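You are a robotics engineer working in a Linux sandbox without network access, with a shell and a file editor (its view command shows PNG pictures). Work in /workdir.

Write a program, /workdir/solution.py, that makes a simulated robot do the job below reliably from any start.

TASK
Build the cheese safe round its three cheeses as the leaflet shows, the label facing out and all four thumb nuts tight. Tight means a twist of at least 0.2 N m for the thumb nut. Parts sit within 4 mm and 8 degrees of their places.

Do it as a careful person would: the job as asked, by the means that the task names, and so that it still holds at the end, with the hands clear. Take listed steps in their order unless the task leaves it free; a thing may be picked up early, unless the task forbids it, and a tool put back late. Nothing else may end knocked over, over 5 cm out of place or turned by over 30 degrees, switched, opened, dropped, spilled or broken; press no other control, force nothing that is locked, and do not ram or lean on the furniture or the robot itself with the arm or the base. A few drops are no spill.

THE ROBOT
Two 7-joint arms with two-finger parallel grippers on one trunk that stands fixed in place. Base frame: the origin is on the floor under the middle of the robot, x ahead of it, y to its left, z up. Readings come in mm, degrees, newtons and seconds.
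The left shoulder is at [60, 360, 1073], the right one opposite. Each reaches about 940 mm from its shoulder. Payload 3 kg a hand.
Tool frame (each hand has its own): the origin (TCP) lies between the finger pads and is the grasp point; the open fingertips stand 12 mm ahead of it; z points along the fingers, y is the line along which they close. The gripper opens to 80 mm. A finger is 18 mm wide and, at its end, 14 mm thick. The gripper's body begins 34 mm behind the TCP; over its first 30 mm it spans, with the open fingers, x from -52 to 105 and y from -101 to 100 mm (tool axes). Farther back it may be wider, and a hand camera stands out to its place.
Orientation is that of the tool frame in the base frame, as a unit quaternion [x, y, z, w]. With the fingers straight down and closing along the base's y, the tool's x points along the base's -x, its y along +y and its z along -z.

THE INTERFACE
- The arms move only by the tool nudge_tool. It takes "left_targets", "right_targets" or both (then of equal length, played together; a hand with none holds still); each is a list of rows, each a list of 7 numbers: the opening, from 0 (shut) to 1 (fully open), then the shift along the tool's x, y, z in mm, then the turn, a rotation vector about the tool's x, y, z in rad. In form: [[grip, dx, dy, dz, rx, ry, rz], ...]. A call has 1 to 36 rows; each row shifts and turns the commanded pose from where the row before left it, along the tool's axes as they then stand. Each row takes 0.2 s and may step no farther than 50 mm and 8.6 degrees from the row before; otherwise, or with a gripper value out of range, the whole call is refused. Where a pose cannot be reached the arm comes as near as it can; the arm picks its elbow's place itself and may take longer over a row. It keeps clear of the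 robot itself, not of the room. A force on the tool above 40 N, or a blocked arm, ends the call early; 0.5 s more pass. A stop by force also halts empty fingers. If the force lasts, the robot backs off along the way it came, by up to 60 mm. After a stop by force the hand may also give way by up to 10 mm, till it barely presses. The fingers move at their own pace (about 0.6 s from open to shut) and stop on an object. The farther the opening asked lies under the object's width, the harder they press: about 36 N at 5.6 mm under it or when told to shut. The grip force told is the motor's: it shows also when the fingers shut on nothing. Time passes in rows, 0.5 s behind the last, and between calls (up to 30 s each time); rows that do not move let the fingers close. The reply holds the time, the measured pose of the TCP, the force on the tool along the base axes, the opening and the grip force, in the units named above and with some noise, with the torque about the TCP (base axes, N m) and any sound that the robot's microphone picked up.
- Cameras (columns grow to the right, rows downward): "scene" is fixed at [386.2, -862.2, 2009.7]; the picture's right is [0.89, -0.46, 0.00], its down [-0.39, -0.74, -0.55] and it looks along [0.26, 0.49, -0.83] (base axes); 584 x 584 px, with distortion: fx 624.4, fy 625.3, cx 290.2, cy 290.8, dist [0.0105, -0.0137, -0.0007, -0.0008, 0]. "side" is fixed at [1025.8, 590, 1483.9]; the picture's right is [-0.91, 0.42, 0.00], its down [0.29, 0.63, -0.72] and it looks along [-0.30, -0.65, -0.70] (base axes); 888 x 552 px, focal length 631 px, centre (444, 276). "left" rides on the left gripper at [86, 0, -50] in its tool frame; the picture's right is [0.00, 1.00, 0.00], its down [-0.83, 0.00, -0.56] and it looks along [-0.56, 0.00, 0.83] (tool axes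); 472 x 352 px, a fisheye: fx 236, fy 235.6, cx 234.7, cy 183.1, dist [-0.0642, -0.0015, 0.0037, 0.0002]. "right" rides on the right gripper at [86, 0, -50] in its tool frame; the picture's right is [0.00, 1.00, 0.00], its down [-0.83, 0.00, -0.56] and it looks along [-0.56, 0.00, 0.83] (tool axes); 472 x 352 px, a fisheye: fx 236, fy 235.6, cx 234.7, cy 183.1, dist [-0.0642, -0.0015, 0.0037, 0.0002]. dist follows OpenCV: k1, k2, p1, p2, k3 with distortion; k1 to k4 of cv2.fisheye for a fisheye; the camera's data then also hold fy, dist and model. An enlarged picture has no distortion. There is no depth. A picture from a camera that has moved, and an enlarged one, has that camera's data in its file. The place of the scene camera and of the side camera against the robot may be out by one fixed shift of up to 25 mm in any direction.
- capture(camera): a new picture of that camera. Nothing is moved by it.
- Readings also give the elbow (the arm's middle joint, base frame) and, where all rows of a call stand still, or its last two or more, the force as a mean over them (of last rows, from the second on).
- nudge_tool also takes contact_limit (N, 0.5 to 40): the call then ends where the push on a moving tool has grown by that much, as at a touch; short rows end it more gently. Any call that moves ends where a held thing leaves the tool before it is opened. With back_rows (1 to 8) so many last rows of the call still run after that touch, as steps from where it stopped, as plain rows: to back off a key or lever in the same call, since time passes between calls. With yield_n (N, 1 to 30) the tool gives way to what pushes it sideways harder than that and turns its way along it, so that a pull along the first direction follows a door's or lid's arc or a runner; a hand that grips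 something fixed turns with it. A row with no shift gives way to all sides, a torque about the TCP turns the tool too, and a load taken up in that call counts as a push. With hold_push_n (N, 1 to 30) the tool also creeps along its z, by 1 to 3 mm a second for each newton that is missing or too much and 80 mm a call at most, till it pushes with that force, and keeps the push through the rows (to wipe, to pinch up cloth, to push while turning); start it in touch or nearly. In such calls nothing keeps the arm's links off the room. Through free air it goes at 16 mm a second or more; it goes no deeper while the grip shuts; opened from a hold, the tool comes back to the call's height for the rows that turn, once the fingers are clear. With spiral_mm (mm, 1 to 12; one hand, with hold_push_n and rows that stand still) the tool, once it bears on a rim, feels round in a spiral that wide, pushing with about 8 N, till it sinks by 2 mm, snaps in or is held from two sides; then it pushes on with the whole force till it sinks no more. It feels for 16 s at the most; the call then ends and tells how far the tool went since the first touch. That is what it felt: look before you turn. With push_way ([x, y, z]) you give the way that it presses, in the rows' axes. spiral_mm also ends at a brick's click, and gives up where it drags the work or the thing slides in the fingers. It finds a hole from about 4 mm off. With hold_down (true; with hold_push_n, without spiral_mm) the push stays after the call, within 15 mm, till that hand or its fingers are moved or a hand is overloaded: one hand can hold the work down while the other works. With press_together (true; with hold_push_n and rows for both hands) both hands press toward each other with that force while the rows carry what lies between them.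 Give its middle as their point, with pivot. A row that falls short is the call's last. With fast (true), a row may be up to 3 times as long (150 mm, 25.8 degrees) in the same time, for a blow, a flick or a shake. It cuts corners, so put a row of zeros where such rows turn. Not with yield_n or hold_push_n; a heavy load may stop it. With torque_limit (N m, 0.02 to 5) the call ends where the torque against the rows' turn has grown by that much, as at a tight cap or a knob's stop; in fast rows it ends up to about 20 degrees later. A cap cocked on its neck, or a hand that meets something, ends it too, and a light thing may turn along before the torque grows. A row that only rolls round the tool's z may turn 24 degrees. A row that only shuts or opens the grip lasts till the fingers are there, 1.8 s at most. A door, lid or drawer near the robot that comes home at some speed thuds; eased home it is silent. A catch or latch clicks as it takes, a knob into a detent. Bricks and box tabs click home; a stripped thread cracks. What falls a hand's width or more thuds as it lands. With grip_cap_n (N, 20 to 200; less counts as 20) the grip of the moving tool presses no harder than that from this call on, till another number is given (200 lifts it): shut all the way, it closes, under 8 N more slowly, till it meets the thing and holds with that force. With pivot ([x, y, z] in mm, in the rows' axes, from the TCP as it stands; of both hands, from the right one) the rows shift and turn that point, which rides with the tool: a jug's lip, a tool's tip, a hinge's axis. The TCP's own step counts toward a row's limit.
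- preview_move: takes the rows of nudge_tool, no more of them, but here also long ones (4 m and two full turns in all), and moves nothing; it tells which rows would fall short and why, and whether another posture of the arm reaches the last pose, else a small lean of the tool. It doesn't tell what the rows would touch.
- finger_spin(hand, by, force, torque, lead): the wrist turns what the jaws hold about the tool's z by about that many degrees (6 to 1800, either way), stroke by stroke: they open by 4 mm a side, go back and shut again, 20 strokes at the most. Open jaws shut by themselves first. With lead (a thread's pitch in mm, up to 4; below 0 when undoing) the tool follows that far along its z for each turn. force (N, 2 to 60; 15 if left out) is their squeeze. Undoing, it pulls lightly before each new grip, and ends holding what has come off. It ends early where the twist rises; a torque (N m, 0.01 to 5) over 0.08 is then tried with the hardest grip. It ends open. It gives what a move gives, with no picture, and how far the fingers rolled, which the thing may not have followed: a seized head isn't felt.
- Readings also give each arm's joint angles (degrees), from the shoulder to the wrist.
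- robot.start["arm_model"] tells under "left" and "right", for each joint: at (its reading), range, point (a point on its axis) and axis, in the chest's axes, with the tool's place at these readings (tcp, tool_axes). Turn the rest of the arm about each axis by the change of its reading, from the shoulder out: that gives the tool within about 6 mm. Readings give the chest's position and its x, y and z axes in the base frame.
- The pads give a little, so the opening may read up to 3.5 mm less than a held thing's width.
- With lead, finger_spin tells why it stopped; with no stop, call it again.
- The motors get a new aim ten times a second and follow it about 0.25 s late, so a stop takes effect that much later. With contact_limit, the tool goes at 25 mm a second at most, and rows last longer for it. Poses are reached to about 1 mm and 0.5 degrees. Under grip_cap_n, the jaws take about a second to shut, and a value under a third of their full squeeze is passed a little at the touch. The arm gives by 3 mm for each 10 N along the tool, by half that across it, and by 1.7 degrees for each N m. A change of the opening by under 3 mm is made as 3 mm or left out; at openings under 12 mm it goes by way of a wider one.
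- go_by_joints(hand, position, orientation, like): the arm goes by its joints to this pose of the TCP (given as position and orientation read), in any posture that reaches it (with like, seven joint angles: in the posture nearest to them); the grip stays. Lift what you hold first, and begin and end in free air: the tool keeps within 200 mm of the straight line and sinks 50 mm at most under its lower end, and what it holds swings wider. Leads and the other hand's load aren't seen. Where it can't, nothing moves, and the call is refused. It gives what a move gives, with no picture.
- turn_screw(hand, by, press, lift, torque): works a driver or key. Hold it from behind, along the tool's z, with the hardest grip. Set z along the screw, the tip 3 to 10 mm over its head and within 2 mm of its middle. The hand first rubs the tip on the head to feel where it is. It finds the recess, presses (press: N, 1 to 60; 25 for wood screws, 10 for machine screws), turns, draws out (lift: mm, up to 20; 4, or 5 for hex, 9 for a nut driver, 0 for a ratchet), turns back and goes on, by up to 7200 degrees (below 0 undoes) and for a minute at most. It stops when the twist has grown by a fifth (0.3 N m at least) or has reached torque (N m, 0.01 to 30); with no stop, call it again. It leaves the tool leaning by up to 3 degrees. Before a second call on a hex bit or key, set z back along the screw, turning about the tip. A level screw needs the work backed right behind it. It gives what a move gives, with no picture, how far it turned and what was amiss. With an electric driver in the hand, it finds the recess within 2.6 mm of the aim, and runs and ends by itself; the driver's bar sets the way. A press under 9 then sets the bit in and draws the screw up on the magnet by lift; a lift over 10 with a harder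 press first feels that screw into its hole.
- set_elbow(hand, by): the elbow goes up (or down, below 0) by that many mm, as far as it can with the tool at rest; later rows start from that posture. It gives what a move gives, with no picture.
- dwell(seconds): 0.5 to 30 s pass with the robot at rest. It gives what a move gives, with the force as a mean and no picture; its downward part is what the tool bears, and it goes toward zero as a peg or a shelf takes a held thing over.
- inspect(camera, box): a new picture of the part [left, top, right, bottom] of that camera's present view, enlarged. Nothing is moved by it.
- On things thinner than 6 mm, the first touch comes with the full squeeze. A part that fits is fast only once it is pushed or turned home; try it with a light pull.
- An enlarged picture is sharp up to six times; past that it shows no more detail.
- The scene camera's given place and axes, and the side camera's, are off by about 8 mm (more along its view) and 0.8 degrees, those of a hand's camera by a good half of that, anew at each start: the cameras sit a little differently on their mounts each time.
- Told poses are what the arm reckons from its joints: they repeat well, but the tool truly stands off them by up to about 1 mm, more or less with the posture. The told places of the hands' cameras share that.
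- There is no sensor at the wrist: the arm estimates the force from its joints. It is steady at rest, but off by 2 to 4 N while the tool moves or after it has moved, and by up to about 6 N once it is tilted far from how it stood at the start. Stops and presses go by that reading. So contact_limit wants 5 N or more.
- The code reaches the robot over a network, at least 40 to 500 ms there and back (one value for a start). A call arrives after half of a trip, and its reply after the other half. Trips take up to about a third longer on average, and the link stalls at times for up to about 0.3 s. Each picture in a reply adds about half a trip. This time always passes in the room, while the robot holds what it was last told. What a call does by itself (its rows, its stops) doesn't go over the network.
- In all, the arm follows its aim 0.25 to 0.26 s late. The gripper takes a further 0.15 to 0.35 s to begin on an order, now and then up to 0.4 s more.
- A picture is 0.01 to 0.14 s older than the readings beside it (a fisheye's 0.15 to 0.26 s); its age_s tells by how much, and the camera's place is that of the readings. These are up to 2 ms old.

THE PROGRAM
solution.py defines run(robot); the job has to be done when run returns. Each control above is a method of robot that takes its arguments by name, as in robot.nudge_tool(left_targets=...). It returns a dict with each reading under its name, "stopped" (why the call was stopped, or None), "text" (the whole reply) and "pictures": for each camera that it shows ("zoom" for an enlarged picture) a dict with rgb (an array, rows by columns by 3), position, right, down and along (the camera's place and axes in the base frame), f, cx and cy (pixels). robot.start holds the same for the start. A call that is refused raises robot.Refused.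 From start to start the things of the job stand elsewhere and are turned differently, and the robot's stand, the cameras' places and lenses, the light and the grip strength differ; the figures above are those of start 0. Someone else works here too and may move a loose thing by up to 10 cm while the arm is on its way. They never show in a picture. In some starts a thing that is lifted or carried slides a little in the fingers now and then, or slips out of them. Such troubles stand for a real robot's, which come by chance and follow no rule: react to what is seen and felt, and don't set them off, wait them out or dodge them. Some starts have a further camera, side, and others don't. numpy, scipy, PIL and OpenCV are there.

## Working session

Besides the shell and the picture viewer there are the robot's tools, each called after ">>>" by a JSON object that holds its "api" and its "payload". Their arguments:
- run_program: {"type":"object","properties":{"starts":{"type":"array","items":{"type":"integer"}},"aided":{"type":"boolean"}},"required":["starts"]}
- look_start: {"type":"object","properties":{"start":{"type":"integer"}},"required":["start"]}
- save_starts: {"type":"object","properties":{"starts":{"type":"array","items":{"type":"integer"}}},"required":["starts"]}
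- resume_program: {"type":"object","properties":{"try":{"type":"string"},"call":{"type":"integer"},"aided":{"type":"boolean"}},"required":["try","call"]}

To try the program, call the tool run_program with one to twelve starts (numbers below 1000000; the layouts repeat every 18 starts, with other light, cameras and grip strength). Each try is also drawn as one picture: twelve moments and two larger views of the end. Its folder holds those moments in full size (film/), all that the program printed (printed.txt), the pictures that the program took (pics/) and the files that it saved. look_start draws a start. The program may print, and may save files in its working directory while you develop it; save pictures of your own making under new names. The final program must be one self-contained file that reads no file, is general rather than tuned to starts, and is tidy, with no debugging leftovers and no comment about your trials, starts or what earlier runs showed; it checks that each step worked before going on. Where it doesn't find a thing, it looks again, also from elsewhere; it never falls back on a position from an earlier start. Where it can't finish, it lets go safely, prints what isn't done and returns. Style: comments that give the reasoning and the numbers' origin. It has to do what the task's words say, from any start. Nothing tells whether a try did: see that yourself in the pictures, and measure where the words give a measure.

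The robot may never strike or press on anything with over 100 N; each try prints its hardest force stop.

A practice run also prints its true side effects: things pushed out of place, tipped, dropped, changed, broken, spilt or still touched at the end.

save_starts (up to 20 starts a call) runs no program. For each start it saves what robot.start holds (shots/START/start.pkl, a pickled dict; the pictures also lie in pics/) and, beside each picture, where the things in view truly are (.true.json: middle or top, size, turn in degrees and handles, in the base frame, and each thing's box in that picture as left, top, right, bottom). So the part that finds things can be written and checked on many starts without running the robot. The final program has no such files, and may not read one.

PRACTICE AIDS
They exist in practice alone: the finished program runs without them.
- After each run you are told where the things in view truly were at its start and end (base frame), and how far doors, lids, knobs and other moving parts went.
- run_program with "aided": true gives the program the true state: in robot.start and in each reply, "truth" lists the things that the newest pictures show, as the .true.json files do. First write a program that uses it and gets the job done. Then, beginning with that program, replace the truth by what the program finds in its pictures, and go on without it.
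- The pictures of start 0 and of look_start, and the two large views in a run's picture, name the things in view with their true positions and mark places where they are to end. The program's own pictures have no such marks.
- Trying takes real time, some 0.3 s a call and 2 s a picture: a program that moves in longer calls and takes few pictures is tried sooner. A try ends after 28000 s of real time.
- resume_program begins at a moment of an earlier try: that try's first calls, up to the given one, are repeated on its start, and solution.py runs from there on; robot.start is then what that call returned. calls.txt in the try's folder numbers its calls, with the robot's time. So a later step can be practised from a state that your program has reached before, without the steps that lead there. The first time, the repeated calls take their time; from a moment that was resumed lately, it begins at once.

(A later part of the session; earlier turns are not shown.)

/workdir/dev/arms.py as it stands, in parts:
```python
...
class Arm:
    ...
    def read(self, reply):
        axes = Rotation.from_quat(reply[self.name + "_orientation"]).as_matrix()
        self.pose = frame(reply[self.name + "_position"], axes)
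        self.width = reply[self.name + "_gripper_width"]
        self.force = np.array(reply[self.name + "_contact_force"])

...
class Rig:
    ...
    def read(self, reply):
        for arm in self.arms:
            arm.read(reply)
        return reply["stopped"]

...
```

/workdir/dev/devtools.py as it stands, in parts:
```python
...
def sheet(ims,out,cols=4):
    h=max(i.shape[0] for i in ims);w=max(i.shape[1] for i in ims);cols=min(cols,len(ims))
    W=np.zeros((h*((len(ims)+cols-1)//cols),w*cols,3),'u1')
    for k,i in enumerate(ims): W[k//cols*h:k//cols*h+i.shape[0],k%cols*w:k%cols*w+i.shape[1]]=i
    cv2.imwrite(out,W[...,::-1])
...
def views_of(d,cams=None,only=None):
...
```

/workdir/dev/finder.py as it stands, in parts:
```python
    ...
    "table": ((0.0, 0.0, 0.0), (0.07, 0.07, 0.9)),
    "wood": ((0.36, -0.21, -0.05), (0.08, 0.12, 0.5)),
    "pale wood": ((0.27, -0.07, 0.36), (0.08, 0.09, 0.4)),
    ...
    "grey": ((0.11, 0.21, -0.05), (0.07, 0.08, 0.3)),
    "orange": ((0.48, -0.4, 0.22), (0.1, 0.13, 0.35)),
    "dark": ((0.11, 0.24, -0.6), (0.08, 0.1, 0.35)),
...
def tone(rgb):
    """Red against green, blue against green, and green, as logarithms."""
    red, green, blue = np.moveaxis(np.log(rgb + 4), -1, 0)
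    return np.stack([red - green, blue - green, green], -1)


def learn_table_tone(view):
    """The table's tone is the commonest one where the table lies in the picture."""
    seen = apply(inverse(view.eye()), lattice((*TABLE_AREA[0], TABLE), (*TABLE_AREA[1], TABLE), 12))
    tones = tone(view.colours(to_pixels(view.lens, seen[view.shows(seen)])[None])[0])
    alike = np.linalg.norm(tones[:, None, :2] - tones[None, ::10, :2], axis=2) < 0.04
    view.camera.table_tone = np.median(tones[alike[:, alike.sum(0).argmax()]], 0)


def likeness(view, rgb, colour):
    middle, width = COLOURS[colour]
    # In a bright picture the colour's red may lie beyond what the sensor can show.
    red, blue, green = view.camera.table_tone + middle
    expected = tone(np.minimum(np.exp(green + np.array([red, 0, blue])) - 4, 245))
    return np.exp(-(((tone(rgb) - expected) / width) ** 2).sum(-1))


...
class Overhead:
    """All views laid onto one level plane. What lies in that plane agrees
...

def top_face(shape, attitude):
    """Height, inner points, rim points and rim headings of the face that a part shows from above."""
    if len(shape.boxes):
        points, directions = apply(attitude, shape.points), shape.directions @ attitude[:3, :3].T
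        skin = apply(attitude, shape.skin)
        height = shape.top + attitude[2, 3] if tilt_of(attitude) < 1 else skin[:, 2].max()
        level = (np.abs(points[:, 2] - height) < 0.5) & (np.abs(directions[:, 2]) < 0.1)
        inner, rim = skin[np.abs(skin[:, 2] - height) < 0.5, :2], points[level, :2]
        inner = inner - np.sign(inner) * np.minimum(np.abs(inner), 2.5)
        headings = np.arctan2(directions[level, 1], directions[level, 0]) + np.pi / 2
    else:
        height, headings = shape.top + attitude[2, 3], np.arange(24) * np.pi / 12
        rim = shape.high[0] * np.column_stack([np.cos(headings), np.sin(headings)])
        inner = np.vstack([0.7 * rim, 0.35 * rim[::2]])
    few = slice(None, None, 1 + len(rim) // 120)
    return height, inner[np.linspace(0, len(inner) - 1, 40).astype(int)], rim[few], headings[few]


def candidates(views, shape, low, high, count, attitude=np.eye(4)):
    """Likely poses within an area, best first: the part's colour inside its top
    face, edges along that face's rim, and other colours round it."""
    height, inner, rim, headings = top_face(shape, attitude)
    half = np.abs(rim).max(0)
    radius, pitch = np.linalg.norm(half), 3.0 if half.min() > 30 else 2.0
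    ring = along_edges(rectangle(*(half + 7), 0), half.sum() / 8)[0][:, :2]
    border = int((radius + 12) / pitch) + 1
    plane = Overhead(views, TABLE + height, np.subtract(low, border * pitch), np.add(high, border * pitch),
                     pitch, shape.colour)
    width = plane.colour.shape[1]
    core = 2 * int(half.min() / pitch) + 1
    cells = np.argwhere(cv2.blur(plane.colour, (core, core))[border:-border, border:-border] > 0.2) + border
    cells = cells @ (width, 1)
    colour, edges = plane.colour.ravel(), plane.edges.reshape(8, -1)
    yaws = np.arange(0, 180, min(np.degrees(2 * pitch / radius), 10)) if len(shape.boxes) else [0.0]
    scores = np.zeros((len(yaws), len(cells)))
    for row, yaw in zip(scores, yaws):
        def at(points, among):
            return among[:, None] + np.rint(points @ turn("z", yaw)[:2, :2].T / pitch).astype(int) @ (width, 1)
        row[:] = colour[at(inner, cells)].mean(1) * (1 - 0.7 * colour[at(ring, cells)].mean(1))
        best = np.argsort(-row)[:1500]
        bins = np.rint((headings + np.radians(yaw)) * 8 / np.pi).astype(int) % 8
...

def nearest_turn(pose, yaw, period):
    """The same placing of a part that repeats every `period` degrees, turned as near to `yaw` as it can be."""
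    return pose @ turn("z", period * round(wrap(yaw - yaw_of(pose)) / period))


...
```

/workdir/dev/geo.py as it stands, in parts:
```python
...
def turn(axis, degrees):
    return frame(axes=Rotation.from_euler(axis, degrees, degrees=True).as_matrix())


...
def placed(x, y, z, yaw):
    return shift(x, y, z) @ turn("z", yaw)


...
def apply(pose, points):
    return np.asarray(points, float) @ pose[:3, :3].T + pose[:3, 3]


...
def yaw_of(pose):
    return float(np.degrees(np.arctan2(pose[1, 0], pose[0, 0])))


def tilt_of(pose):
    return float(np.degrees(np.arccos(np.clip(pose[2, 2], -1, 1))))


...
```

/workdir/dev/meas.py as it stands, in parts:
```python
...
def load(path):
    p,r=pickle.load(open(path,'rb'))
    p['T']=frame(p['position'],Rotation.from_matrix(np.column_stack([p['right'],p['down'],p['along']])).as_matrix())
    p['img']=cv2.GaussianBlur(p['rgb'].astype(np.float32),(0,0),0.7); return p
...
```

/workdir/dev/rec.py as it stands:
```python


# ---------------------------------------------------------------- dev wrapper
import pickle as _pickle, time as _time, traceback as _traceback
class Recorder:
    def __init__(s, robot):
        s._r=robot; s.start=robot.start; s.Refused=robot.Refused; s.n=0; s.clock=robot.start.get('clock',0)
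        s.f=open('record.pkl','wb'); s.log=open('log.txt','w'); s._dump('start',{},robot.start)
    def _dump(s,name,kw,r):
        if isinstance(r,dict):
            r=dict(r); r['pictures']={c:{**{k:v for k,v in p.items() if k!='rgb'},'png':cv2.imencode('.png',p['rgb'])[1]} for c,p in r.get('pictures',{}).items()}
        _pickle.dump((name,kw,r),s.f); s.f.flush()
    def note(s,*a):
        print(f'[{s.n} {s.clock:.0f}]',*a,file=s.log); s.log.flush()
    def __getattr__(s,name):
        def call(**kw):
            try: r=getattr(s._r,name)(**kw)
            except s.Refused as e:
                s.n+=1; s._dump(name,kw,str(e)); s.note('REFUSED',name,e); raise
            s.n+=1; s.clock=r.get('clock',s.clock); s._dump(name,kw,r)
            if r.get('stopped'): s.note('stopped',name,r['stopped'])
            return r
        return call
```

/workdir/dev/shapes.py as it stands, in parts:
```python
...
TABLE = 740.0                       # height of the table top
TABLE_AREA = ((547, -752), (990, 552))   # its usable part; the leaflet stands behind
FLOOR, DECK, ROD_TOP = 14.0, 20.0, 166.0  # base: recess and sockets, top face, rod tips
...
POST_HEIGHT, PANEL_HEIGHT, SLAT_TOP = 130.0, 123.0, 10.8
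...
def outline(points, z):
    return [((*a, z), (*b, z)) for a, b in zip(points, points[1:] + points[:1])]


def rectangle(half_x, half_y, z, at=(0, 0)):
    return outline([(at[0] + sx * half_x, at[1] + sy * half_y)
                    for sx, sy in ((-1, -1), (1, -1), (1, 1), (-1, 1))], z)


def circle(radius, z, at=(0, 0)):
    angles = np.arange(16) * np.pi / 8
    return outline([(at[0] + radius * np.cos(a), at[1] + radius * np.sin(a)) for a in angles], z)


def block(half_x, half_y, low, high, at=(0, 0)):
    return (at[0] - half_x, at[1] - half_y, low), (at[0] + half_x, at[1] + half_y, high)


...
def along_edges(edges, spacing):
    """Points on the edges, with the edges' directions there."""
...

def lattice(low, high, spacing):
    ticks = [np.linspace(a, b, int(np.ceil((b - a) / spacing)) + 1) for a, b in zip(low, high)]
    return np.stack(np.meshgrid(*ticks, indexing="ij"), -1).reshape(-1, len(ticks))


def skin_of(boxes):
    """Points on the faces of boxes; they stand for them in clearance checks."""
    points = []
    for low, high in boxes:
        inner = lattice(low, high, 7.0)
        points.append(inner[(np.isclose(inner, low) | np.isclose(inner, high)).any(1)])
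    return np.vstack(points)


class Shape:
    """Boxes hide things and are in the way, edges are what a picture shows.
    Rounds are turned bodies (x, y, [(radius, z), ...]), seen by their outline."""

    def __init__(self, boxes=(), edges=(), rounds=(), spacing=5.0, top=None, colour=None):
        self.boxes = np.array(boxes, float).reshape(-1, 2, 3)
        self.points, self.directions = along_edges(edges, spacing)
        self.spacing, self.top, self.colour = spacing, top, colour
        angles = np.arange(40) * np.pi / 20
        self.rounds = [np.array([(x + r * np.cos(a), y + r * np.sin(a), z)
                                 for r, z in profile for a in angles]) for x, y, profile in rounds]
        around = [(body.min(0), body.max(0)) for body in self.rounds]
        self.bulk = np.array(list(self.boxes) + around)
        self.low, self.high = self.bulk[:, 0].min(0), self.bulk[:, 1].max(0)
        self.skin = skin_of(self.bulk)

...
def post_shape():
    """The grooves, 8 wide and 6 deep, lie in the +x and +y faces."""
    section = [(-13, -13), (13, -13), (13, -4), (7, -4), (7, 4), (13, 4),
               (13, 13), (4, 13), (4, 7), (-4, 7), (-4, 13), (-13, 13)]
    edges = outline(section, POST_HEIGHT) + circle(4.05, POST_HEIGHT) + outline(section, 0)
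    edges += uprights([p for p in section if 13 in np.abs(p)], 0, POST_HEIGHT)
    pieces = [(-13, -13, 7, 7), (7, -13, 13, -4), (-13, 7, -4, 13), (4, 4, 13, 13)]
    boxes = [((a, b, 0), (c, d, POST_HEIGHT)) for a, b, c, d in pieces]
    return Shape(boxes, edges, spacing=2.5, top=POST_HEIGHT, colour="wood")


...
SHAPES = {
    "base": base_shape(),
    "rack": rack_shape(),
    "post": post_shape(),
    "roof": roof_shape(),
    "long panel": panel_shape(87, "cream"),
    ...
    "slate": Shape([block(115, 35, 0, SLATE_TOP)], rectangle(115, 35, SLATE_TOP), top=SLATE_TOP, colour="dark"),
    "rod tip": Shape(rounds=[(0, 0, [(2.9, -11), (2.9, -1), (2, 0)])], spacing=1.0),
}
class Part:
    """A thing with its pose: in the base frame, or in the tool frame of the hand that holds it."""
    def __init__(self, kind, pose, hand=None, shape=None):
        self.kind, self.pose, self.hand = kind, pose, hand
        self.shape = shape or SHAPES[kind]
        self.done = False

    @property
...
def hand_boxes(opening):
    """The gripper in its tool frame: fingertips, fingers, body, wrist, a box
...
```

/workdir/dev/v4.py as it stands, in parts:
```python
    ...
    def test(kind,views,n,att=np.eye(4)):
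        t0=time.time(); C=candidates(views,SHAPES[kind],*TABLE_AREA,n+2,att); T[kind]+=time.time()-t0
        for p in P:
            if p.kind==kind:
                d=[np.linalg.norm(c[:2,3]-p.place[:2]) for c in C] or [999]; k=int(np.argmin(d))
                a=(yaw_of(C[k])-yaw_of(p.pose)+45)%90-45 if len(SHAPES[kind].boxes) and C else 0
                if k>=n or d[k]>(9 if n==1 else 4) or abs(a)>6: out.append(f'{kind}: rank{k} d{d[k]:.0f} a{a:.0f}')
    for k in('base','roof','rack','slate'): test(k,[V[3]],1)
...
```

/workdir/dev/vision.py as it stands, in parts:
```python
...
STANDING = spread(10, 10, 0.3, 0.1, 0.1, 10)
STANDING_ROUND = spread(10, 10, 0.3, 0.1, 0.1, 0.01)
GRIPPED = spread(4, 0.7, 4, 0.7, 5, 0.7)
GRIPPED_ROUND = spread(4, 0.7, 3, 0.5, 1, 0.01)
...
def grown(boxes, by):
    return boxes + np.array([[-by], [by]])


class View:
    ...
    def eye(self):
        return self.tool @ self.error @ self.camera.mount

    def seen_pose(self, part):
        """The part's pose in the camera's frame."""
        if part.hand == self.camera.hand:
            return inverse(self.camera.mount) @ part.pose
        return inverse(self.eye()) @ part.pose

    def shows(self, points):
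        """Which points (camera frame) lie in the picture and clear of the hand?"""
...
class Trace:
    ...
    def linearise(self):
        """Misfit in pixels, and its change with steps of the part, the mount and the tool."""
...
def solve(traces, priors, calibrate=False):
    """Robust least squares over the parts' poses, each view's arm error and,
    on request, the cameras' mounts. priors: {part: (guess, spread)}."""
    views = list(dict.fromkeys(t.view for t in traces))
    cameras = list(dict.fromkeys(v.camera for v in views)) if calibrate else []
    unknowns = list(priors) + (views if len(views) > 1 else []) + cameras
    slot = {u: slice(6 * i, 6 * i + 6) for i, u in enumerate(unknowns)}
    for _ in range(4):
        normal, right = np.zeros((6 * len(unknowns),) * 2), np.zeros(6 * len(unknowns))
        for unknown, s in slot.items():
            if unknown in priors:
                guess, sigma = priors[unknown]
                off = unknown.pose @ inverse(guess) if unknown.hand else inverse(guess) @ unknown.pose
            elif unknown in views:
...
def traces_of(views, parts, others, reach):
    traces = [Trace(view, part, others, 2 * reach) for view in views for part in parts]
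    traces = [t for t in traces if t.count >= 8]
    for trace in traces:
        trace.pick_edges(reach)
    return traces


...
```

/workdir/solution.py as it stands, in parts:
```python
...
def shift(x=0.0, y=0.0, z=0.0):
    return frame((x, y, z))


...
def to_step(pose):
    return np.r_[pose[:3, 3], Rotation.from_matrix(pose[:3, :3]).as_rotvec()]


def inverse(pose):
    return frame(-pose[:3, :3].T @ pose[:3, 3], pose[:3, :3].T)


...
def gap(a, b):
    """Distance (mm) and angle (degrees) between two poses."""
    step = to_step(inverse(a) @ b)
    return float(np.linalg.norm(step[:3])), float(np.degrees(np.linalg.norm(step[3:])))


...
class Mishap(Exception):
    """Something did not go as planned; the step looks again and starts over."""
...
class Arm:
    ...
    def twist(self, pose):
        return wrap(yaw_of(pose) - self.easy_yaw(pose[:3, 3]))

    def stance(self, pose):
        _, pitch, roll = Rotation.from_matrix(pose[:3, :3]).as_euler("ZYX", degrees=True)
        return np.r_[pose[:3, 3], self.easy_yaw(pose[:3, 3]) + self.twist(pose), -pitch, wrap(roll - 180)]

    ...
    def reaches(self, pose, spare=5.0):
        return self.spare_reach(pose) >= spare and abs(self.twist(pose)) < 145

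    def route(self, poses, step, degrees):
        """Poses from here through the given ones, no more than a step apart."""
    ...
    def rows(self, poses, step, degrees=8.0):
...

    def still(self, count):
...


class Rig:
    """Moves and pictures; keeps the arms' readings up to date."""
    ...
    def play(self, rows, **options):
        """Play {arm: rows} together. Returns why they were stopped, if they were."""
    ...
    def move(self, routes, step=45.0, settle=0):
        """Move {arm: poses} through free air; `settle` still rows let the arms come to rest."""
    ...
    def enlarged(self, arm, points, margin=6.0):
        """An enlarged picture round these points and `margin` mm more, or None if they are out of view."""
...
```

View /tmp/a.png

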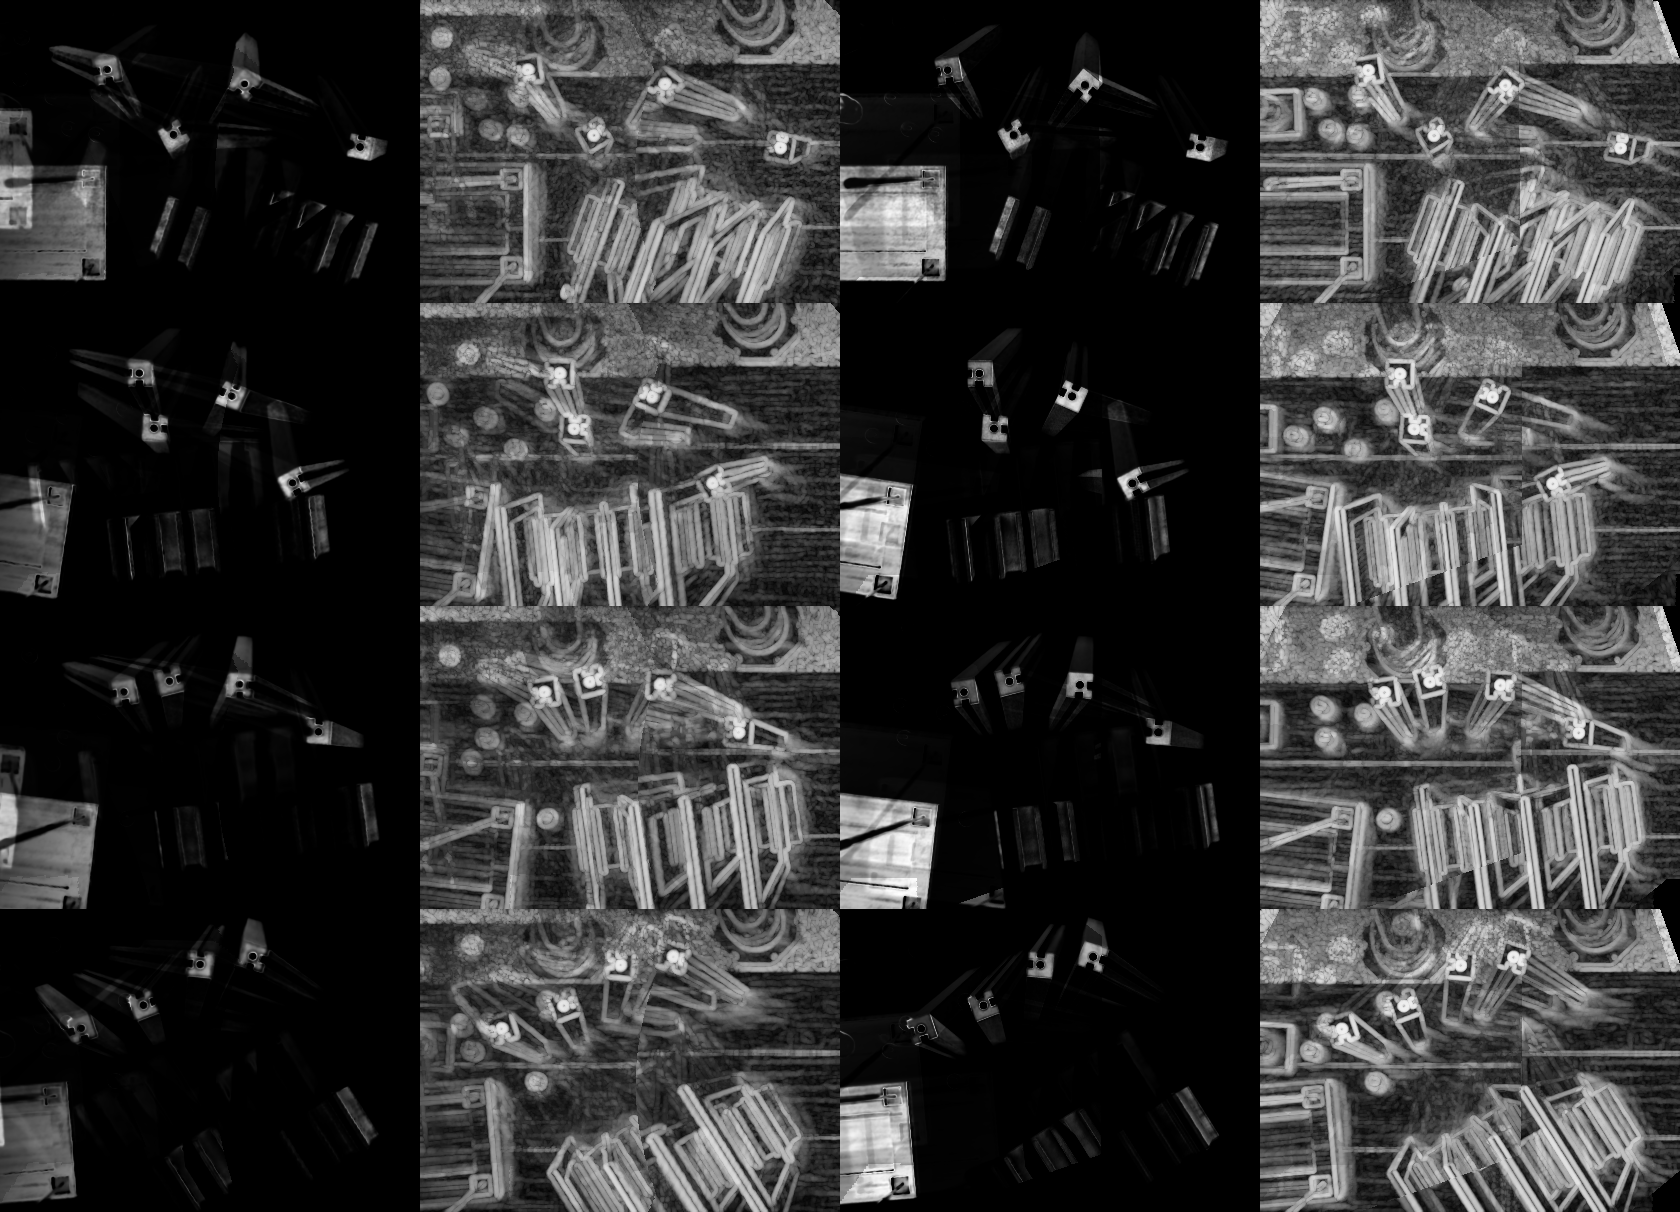

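```bash
cd /workdir/dev; python3 - <<'E'
s=open('/workdir/dev/finder.py').read()
s=s.replace("return np.exp(-(((tone(rgb) - expected) / width) ** 2).sum(-1))","return np.exp(-0.5 * (((tone(rgb) - expected) / width) ** 2).sum(-1))")
s=s.replace('"orange": ((0.48, -0.4, 0.22), (0.1, 0.13, 0.35))','"orange": ((0.45, -0.36, 0.26), (0.09, 0.11, 0.3))')
s=s.replace('"wood": ((0.36, -0.21, -0.05), (0.08, 0.12, 0.5))','"wood": ((0.35, -0.19, -0.03), (0.07, 0.1, 0.4))')
a=s.index('def top_face'); b=s.index('def nearest_turn')
s=s[:a]+'''def top_face(shape, attitude):
    """Height, inner points, rim points and rim headings of the face that a part shows from above."""
    height = shape.top + attitude[2, 3]
    if not len(shape.boxes):
        headings = np.arange(24) * np.pi / 12
        rim = shape.high[0] * np.column_stack([np.cos(headings), np.sin(headings)])
        return height, np.vstack([0.7 * rim, 0.35 * rim[::2]]), rim, headings
    points, directions = apply(attitude, shape.points), shape.directions @ attitude[:3, :3].T
    inner = apply(attitude, skin_of(grown(shape.boxes, -2.0), 4.0))
    if tilt_of(attitude) > 1:
        height = points[:, 2].max()
    inner = inner[np.abs(inner[:, 2] + 2 - height) < 0.5, :2]
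    inner = inner[np.linalg.norm(inner, axis=1) >= shape.bore]
    level = np.flatnonzero((np.abs(points[:, 2] - height) < 0.5) & (np.abs(directions[:, 2]) < 0.1))
    level = level[::1 + len(level) // 120]
    headings = np.arctan2(directions[level, 1], directions[level, 0]) + np.pi / 2
    return height, inner[np.linspace(0, len(inner) - 1, 41).astype(int)], points[level, :2], headings


def candidates(views, shape, low, high, count, attitude=np.eye(4)):
    """Likely poses within an area, best first: the part's colour inside its top
    face, edges along that face's rim, and other colours round it and in its bore."""
    height, inner, rim, headings = top_face(shape, attitude)
    half = np.abs(rim).max(0)
    radius, pitch = np.linalg.norm(half), 3.0 if half.min() > 30 else 2.0
    ring = along_edges(rectangle(*(half + 7), 0), half.sum() / 8)[0][:, :2]
    border = int((radius + 12) / pitch) + 1
    plane = Overhead(views, TABLE + height, np.subtract(low, border * pitch), np.add(high, border * pitch),
                     pitch, shape.colour)
    width = plane.colour.shape[1]
    colour, edges = plane.colour.ravel(), plane.edges.reshape(8, -1)
    core = 2 * int(half.min() / pitch) + 1
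    cells = np.argwhere(cv2.blur(plane.colour, (core, core))[border:-border, border:-border] > 0.15) + border
    cells = cells @ (width, 1)
    yaws = np.arange(0, shape.period, min(np.degrees(2 * pitch / radius), 10)) if len(shape.boxes) else [0.0]
    hollow = 1 - colour[cells] if shape.bore and tilt_of(attitude) < 1 else 1.0

    def at(points, yaw, among):
        return among[:, None] + np.rint(points @ turn("z", yaw)[:2, :2].T / pitch).astype(int) @ (width, 1)

    scores = np.zeros((len(yaws), len(cells)))
    for row, yaw in zip(scores, yaws):
        filled = hollow * colour[at(inner, yaw, cells)].mean(1) * (1 - 0.8 * colour[at(ring, yaw, cells)].mean(1))
        best = np.argsort(-filled)[:1500]
        bins = np.rint((headings + np.radians(yaw)) * 8 / np.pi).astype(int) % 8
        row[best] = filled[best] * edges[bins, at(rim, yaw, cells[best])].mean(1) ** 2
    poses, places = [], plane.grid.reshape(-1, 3)[cells, :2]
    while len(poses) < count and scores.size and scores.max() > 0.003:
        row, column = np.unravel_index(scores.argmax(), scores.shape)
        pose = placed(*places[column], TABLE, yaws[row])
        poses.append(pose @ attitude)
        scores[:, (np.abs((places - places[column]) @ pose[:2, :2]) < 0.8 * half + 8).all(1)] = 0
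    return poses


'''+s[b:]
open('/workdir/dev/finder.py','w').write(s)
s=open('/workdir/dev/shapes.py').read()
s=s.replace("def skin_of(boxes):","def skin_of(boxes, spacing=7.0):").replace("lattice(low, high, 7.0)","lattice(low, high, spacing)")
s=s.replace('''Rounds are turned bodies (x, y, [(radius, z), ...]), seen by their outline."""''','''Rounds are turned bodies (x, y, [(radius, z), ...]), seen by their outline.
    `top` is the height of the face seen from above, `bore` the radius kept
    clear of its dark middle, `period` the turn after which it looks the same."""''')
s=s.replace("spacing=5.0, top=None, colour=None):","spacing=5.0, top=None, colour=None, bore=0.0, period=180):")
s=s.replace("self.spacing, self.top, self.colour = spacing, top, colour","self.spacing, self.top, self.colour, self.bore, self.period = spacing, top, colour, bore, period")
s=s.replace('top=POST_HEIGHT, colour="wood")','top=POST_HEIGHT, colour="wood", bore=6.0, period=360)')
open('/workdir/dev/shapes.py','w').write(s)
s=open('/workdir/dev/v4.py').read()
s=s.replace("-yaw_of(p.pose)+45)%90-45","-yaw_of(p.pose)+SHAPES[kind].period/2)%SHAPES[kind].period-SHAPES[kind].period/2").replace("(9 if n==1 else 4) or abs(a)>6","(20 if len(views)==1 else 4) or abs(a)>10")
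open('/workdir/dev/v4.py','w').write(s)
E
python3 v4.py | cut -c1-400
```

```text
0 ['labelled panel: rank0 d8 a-1', 'short panel: rank3 d3 a-2', 'short panel: rank1 d33 a-2']
1 ['long panel: rank0 d4 a1']
3 ['ashed cheese: rank0 d4 a0']
4 ['washed cheese: rank0 d5 a0', 'short panel: rank3 d1 a1']
6 ['labelled panel: rank0 d6 a-1']
7 ['washed cheese: rank0 d7 a0']
8 []
9 []
10 ['washed cheese: rank0 d4 a0']
13 []
15 ['short panel: rank3 d12 a-2']
16 ['short panel: rank3 d7 a-2']
{'base': 0.61, 'roof': 0.66, 'rack': 0.15, 'slate': 0.18, 'goat cheese': 0.69, 'washed cheese': 0.69, 'ashed cheese': 0.7, 'nut': 0.66, 'post': 0.91, 'labelled panel': 0.97, 'long panel': 1.76, 'short panel': 1.41}
```

```bash
cd /workdir/dev
cat > /tmp/t.py <<'E'
for f in ('geo','shapes','vision','finder','devtools'): exec(open(f'/workdir/dev/{f}.py').read())
ims=[]
for s in (0,1,3,4,6,7,8,9,10,13,15,16):
    V,cams=views_of(f'/workdir/runs/007_start{s}',only=[2,3,10,11,16,17,23,24,30,31])
    learn_table_tone(V[2]); learn_table_tone(V[3])
    m=pickle.load(open(f'/tmp/mount{s}.pkl','rb'))
    for h in cams: cams[h].mount=m[h]
    best=0
    for v in V.values():
        best=np.maximum(best,Overhead([v],740,(480,-820),(1080,620),3,'table').colour)
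    ims.append(np.dstack([best*255]*3).astype('u1'))
    f=best>.4; xs=np.arange(480,1080,3); ys=np.arange(-820,620,3)
    print(s,xs[np.argmax(f[:,40:440].mean(1)>.5)],ys[np.argmax(f[30:100].mean(0)>.5)],ys[::-1][np.argmax(f[30:100].mean(0)[::-1]>.5)])
sheet(ims,'/tmp/a.png',3)
E
python3 /tmp/t.py
```

```text
0 549 -748 548
1 549 -748 545
3 549 -748 545
4 549 -748 545
6 549 -748 545
7 549 -748 545
8 549 -748 545
9 549 -748 545
10 549 -748 545
13 549 -748 545
15 549 -748 548
16 549 -748 545
```

View /tmp/a.png

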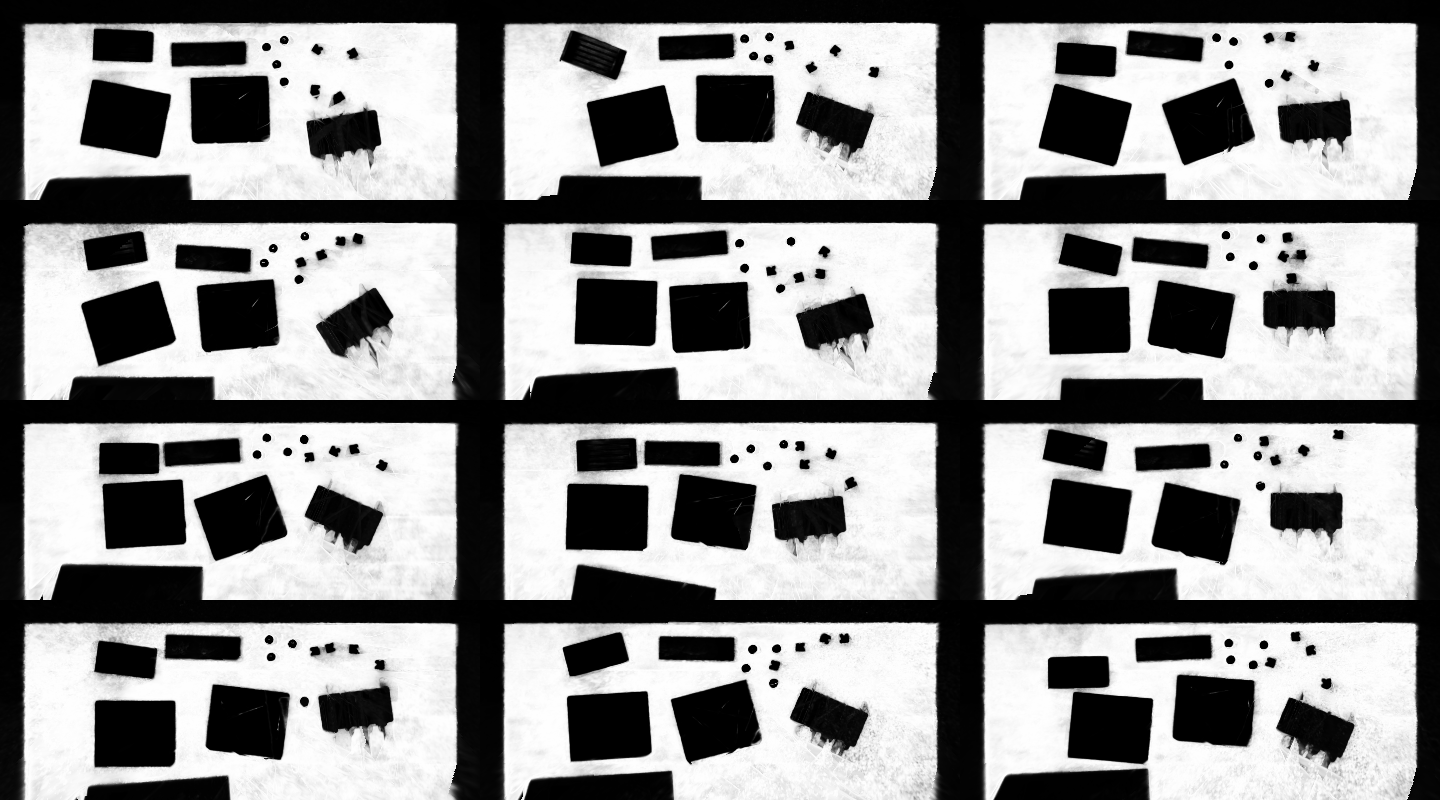

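```bash
cd /workdir/dev; python3 - <<'E'
s=open('shapes.py').read()
s=s.replace('TABLE_AREA = ((547, -752), (990, 552))','TABLE_AREA = ((550, -750), (990, 550))')
s=s.replace('''    "rod tip":''','''    "stand": Shape([block(53, 34, 0, 32)]),     # the piece of the stand under one panel
    "rod tip":''')
s=s.replace('''        self.done = False
''','''        self.seat = None        # its pose on the base, once it is built in
''')
open('shapes.py','w').write(s)
s=open('vision.py').read()
s=s.replace('''    unknowns = list(priors) + (views if len(views) > 1 else []) + cameras''','''    from_several_places = any(view.tool is not views[0].tool for view in views)
    unknowns = list(priors) + (views if from_several_places else []) + cameras''')
open('vision.py','w').write(s)
E
cat > bench.py <<'E'


# ----------------------------------------------------------------------------
# The bench: what stands where, and moving among it
# ----------------------------------------------------------------------------

class Failure(Exception):
    """The job cannot go on."""


def nearest_box(points, boxes, most):
    """The least distance from the points to the boxes, below 0 if one lies inside, `most` at most."""
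    points = points[((points > boxes[:, 0].min(0) - most) & (points < boxes[:, 1].max(0) + most)).all(1)]
    outside = np.maximum(boxes[:, 0] - points[:, None], points[:, None] - boxes[:, 1])
    return (np.linalg.norm(np.maximum(outside, 0), axis=2) + np.minimum(outside.max(2), 0)).min(initial=most)


def clearance(tool, opening, cloud, held=None):
    """How near the hand, and what it holds, come to the cloud's points (up to 25 mm)."""
    least = nearest_box(apply(inverse(tool), cloud), hand_boxes(opening), 25.0)
    if held:
        least = nearest_box(apply(inverse(tool @ held.pose), cloud), held.shape.bulk, least)
    return least


def raised(pose, height):
    return shift(z=height) @ pose


def freedom(part):
    if part.hand:
        return GRIPPED if len(part.shape.boxes) else GRIPPED_ROUND
    return STANDING if len(part.shape.boxes) else STANDING_ROUND


class Bench(Rig):
    def __init__(self, robot):
        super().__init__(robot)
        self.parts = []

    def other(self, arm):
        return self.left if arm is self.right else self.right

    def all_of(self, *kinds):
        return [part for part in self.parts if part.kind in kinds]

    def pose_of(self, part):
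        return getattr(self, part.hand).pose @ part.pose if part.hand else part.pose

    def in_room(self, arm=None):
        """The parts that stand free, and the one that this arm holds."""
        return [part for part in self.parts if part.hand in (None, arm and arm.name)]

    def cloud(self, without=()):
        return np.vstack([apply(p.pose, p.shape.skin) for p in self.in_room() if p not in without])

    def overlaps(self, part):
        points = apply(inverse(part.pose), self.cloud([part, *self.all_of("stand")]))
        return nearest_box(points, part.shape.bulk, 1.0) < -2.5

    # -- looking

    def best_views(self, part, views, count=3):
        """The views that show the part largest."""
        def size(view):
            seen = apply(view.seen_pose(part), part.shape.skin[::5])
            return (view.shows(seen) * view.lens["f"] ** 0.5 / np.linalg.norm(seen, axis=1) ** 2).sum()
        return sorted(views, key=size)[-count:]

    def find(self, kind, views, count=1, area=TABLE_AREA, attitude=np.eye(4)):
        """Up to `count` parts of this kind that aren't known yet; they join the known ones."""
        found = []
        for pose in candidates(views, SHAPES[kind], *area, count + 8, attitude):
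            part = Part(kind, pose)
            if len(found) == count or self.overlaps(part):
                continue
            sigma = freedom(part) if tilt_of(attitude) < 1 else LYING
            reach = 14 if "panel" in kind else 6     # a panel's top says little about where it ends
            if fit(self.best_views(part, views), {part: sigma}, self.in_room(), reach)[part] > 0.4:
                found.append(part)
                self.parts.append(part)
        return found

    def look(self, arm, parts, spots=None, reach=6.0, freedoms=()):
        """Enlarge each of the parts (or the given spots) and fit their poses.
        Returns the parts that are not there; their poses stay as they were."""
        spots = spots or [apply(self.pose_of(part), part.shape.skin) for part in parts]
        views = [view for view in (self.enlarged(arm, spot, reach + 4) for spot in spots) if view]
        before = {part: part.pose for part in parts}
        support = fit(views, {part: freedom(part) for part in parts} | dict(freedoms), self.in_room(arm), reach)
        missing = [part for part in parts if support[part] < 0.45]
        for part in missing:
            part.pose = before[part]
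        return missing

    # -- moving

    def way(self, arm, goal, cloud):
        """Straight there if that is clear, else up, across and down, no higher than need be."""
        def clear(poses):
            return all(clearance(pose, arm.opening, cloud, arm.held) > 12 for pose in poses)

        if clear(arm.route([goal], 12, 8)):
            return [goal]
        for height in np.arange(max(arm.pose[2, 3], goal[2, 3]), 1150, 15):
            up, over = raised(arm.pose, height - arm.pose[2, 3]), raised(goal, height - goal[2, 3])
            across = arm.route([up, over], 12, 8)[len(arm.route([up], 12, 8)) - 1:]
            if clear(across):
                break
        return [up, over, goal]

    def travel(self, arm, goal, opening=None, make_room=True):
        """Go there over whatever stands between, while the other arm gets out of the way."""
        if opening is not None:
            arm.opening = opening
        goals, other = {arm: goal}, self.other(arm)
        if make_room and not other.held and gap(other.pose, other.rest)[0] > 20:
            goals[other] = other.rest
        cloud = self.cloud()
        self.move({mover: self.way(mover, aim, cloud) for mover, aim in goals.items()}, settle=1)

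    def feel(self, arm, goal, limit=7.0):
        """Go slowly to the goal and stop at a touch. Returns by how much it was missed."""
        stopped = self.play({arm: arm.rows([goal], 5.0)}, contact_limit=limit)
        if stopped and "as much as was asked" not in stopped:
            raise Mishap(stopped)
        return gap(arm.pose, goal)[0]

    def set_opening(self, arm, opening):
        arm.opening = opening
        self.play({arm: arm.still(1)})

    # -- taking and leaving

    def best_grip(self, arm, part, grips, opening):
        """Of the grips (tool poses in the part's frame, best first) the one with
        room for the fingers and the least turn of the wrist; None if none will do."""
        cloud = self.cloud([part])
        rated = []
        for rank, grip in enumerate(grips):
            tool = part.pose @ grip
            if arm.reaches(tool):
                room = clearance(tool, opening, cloud)
                if room > 1.5:
                    rated.append((40 / room + 0.01 * rank + abs(arm.twist(tool)) / 90, rank))
        return grips[min(rated)[1]] if rated else None

    def approach(self, arm, part, grips, opening, hover=45.0):
        """Look at the part from just above it, again if it isn't where it was; then
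        bring the open fingers round it. Returns the grip, or None if this arm has none."""
        for _ in range(5):
            grip = self.best_grip(arm, part, grips, opening)
            if grip is None:
                return None
            self.travel(arm, part.pose @ grip @ shift(z=-hover), opening)
            before = part.pose
            if self.look(arm, [part]):
                self.search(part)
            elif gap(before, part.pose)[0] < 6 and clearance(part.pose @ grip, opening, self.cloud([part])) > 1:
                break
        else:
            raise Mishap(f"the {part.kind} can't be made out from close by")
        goal = part.pose @ grip
        depth = 4 + apply(inverse(goal), apply(part.pose, part.shape.skin))[:, 2].min().clip(-hover + 16, 0) * -1 + 12
        self.move({arm: [goal @ shift(z=-depth)]})
        if self.feel(arm, goal) > 2.5:
            self.move({arm: [goal @ shift(z=-hover)]})
            raise Mishap(f"the fingers met something on their way round the {part.kind}")
        return grip

    def close_on(self, arm, part, width, pose=None):
        """Shut the fingers and check by their opening that the part is between them."""
        opening = arm.opening
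        self.set_opening(arm, 0.0)
        if not width - 4.5 < arm.width < width + 2:      # the pads give by up to 3.5 mm
            self.set_opening(arm, opening)
            raise Mishap(f"the fingers stopped at {arm.width:.0f} mm, not on the {part.kind}")
        part.pose, part.hand, arm.held = inverse(arm.pose) @ (part.pose if pose is None else pose), arm.name, part

    def let_go(self, arm, opening, back=45.0):
        part = arm.held
        part.pose, part.hand, arm.held = arm.pose @ part.pose, None, None
        self.set_opening(arm, opening)
        self.move({arm: [arm.pose @ shift(z=-back)]}, settle=1)

    def search(self, part):
        raise Failure(f"the {part.kind} is not to be found")
E
cat > wrapdev.py <<'E'
import os as _os
np.set_printoptions(suppress=True,precision=2,linewidth=200)
_REC=None
def _e(a,b): return to_step(inverse(a)@b)*[1,1,1,57.3,57.3,57.3]
def _p(P): return np.r_[P[:3,3],yaw_of(P),tilt_of(P)]
def _overlay(view,parts,others):
    im=view.rgb.clip(0,255).astype('u1').copy()
    for t in traces_of([view],parts,others,0.6):
        good=t.weight*(np.abs(t.linearise()[0])<np.maximum(.5*t.scale,.7))>.3
        for q,g in zip(t.pixels,good): cv2.circle(im,(int(q[0]*16),int(q[1]*16)),9,(0,255,255) if g else (255,0,255),-1,cv2.LINE_AA,4)
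    return im
_fit0=fit
def fit(views,freedoms,others=(),*a,**k):
    before={p:p.pose for p in freedoms}
    r=_fit0(views,freedoms,others,*a,**k)
    if _REC and 'widths' not in k:
        for p in freedoms: _REC.note('  fit',p.kind,p.hand or '','sup %.2f'%r[p],'d',_e(before[p],p.pose),'at',to_step(inverse(before[p]@inverse(before[p]))@p.pose@turn('x',180))*[1,1,1,57.3,57.3,57.3] if p.hand else _p(p.pose))
        if views and _REC.n>_SURVEYED[0]:
            ims=[cv2.resize(_overlay(v,list(freedoms),list(dict.fromkeys([*others,*freedoms]))),(472,472)) for v in views]
            _os.makedirs('ov',exist_ok=True); cv2.imwrite(f'ov/{_REC.n:04d}_{list(freedoms)[0].kind.split()[0]}.jpg',np.hstack(ims)[...,::-1],[1,88])
    return r
_SURVEYED=[0]
_play0=Rig.play
def _play(s,rows,**o):
    r=_play0(s,rows,**o)
    _REC.note('play',*[f'{a.name[0]}{len(q)} {a.stance(a.pose)} w{a.width} F{a.force}' for a,q in rows.items()],o or '')
    return r
Rig.play=_play
class _Pk(_pickle.Pickler):
    def persistent_id(s,o):
        if isinstance(o,Recorder): return 'robot'
        if isinstance(o,Shape):
            for k,v in SHAPES.items():
                if v is o: return 'shape:'+k
        if isinstance(o,type) and globals().get(o.__name__) is o: return 'class:'+o.__name__
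class _Up(_pickle.Unpickler):
    def persistent_load(s,i):
        return _REC if i=='robot' else SHAPES[i[6:]] if i[:6]=='shape:' else globals()[i[6:]]
def run(robot):
    global _REC
    robot=_REC=Recorder(robot); first=0
    if RESUME:
        import io,base64
        first,n0,blob=RESUME; b=_Up(io.BytesIO(base64.b64decode(blob))).load(); robot.n=n0
        if 'left_position' in robot.start: b.read(robot.start)
    else: b=Builder(robot)
    steps=b.steps()
    try:
        for i,(name,step) in enumerate(steps):
            if i<first or name in SKIP: continue
            if i>=STOP: break
            with open(f'ck{i:02d}.pkl','wb') as f: _Pk(f).dump(b); _pickle.dump(robot.n,f)
            robot.note('=====',i,name); t=robot.clock
            _SURVEYED[0]=10**9 if i==0 else 0
            b.carry_out(step)
            print(i,name,'%.0f'%(robot.clock-t),end='; ')
        with open(f'ck{i if i>=STOP else i+1:02d}.pkl','wb') as f: _Pk(f).dump(b); _pickle.dump(robot.n,f)
        if EXTRA: EXTRA(b)
    except Exception as e:
        robot.note('EXC',_traceback.format_exc()); print('\nFAILED',name,repr(e))
        b.stand_down()
E
cat > build.py <<'E'
#!/usr/bin/env python3
"""build.py [final] [stop=N] [resume=RUN:step] [skip=a,b] [extra=file]"""
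import sys,pickle,base64,pickletools,io
D='/workdir/dev/'; A=dict((a.split('=',1)+[''])[:2] for a in sys.argv[1:])
src=''.join(open(D+f+'.py').read() for f in 'geo shapes vision finder arms bench builder'.split())
if 'final' not in A:
    res='None'
    if 'resume' in A:
        run,i=A['resume'].split(':'); raw=open(f'/workdir/runs/{run}/ck{int(i):02d}.pkl','rb').read()
        f=io.BytesIO(raw)
        for op,_,_ in pickletools.genops(f): pass
        n=pickle.load(f); res=repr((int(i),n,base64.b64encode(raw).decode())); print('resume at call',n)
    src+=open(D+'rec.py').read()+open(D+'wrapdev.py').read()
    src+=f"RESUME={res}\nSTOP={A.get('stop',99)}\nSKIP={A.get('skip','').split(',')}\nEXTRA=None\n"
    if 'extra' in A: src+=open(D+A['extra']).read()
open('/workdir/solution.py','w').write(src); compile(src,'solution.py','exec')
E
chmod +x build.py
```

```text
(no output)
```

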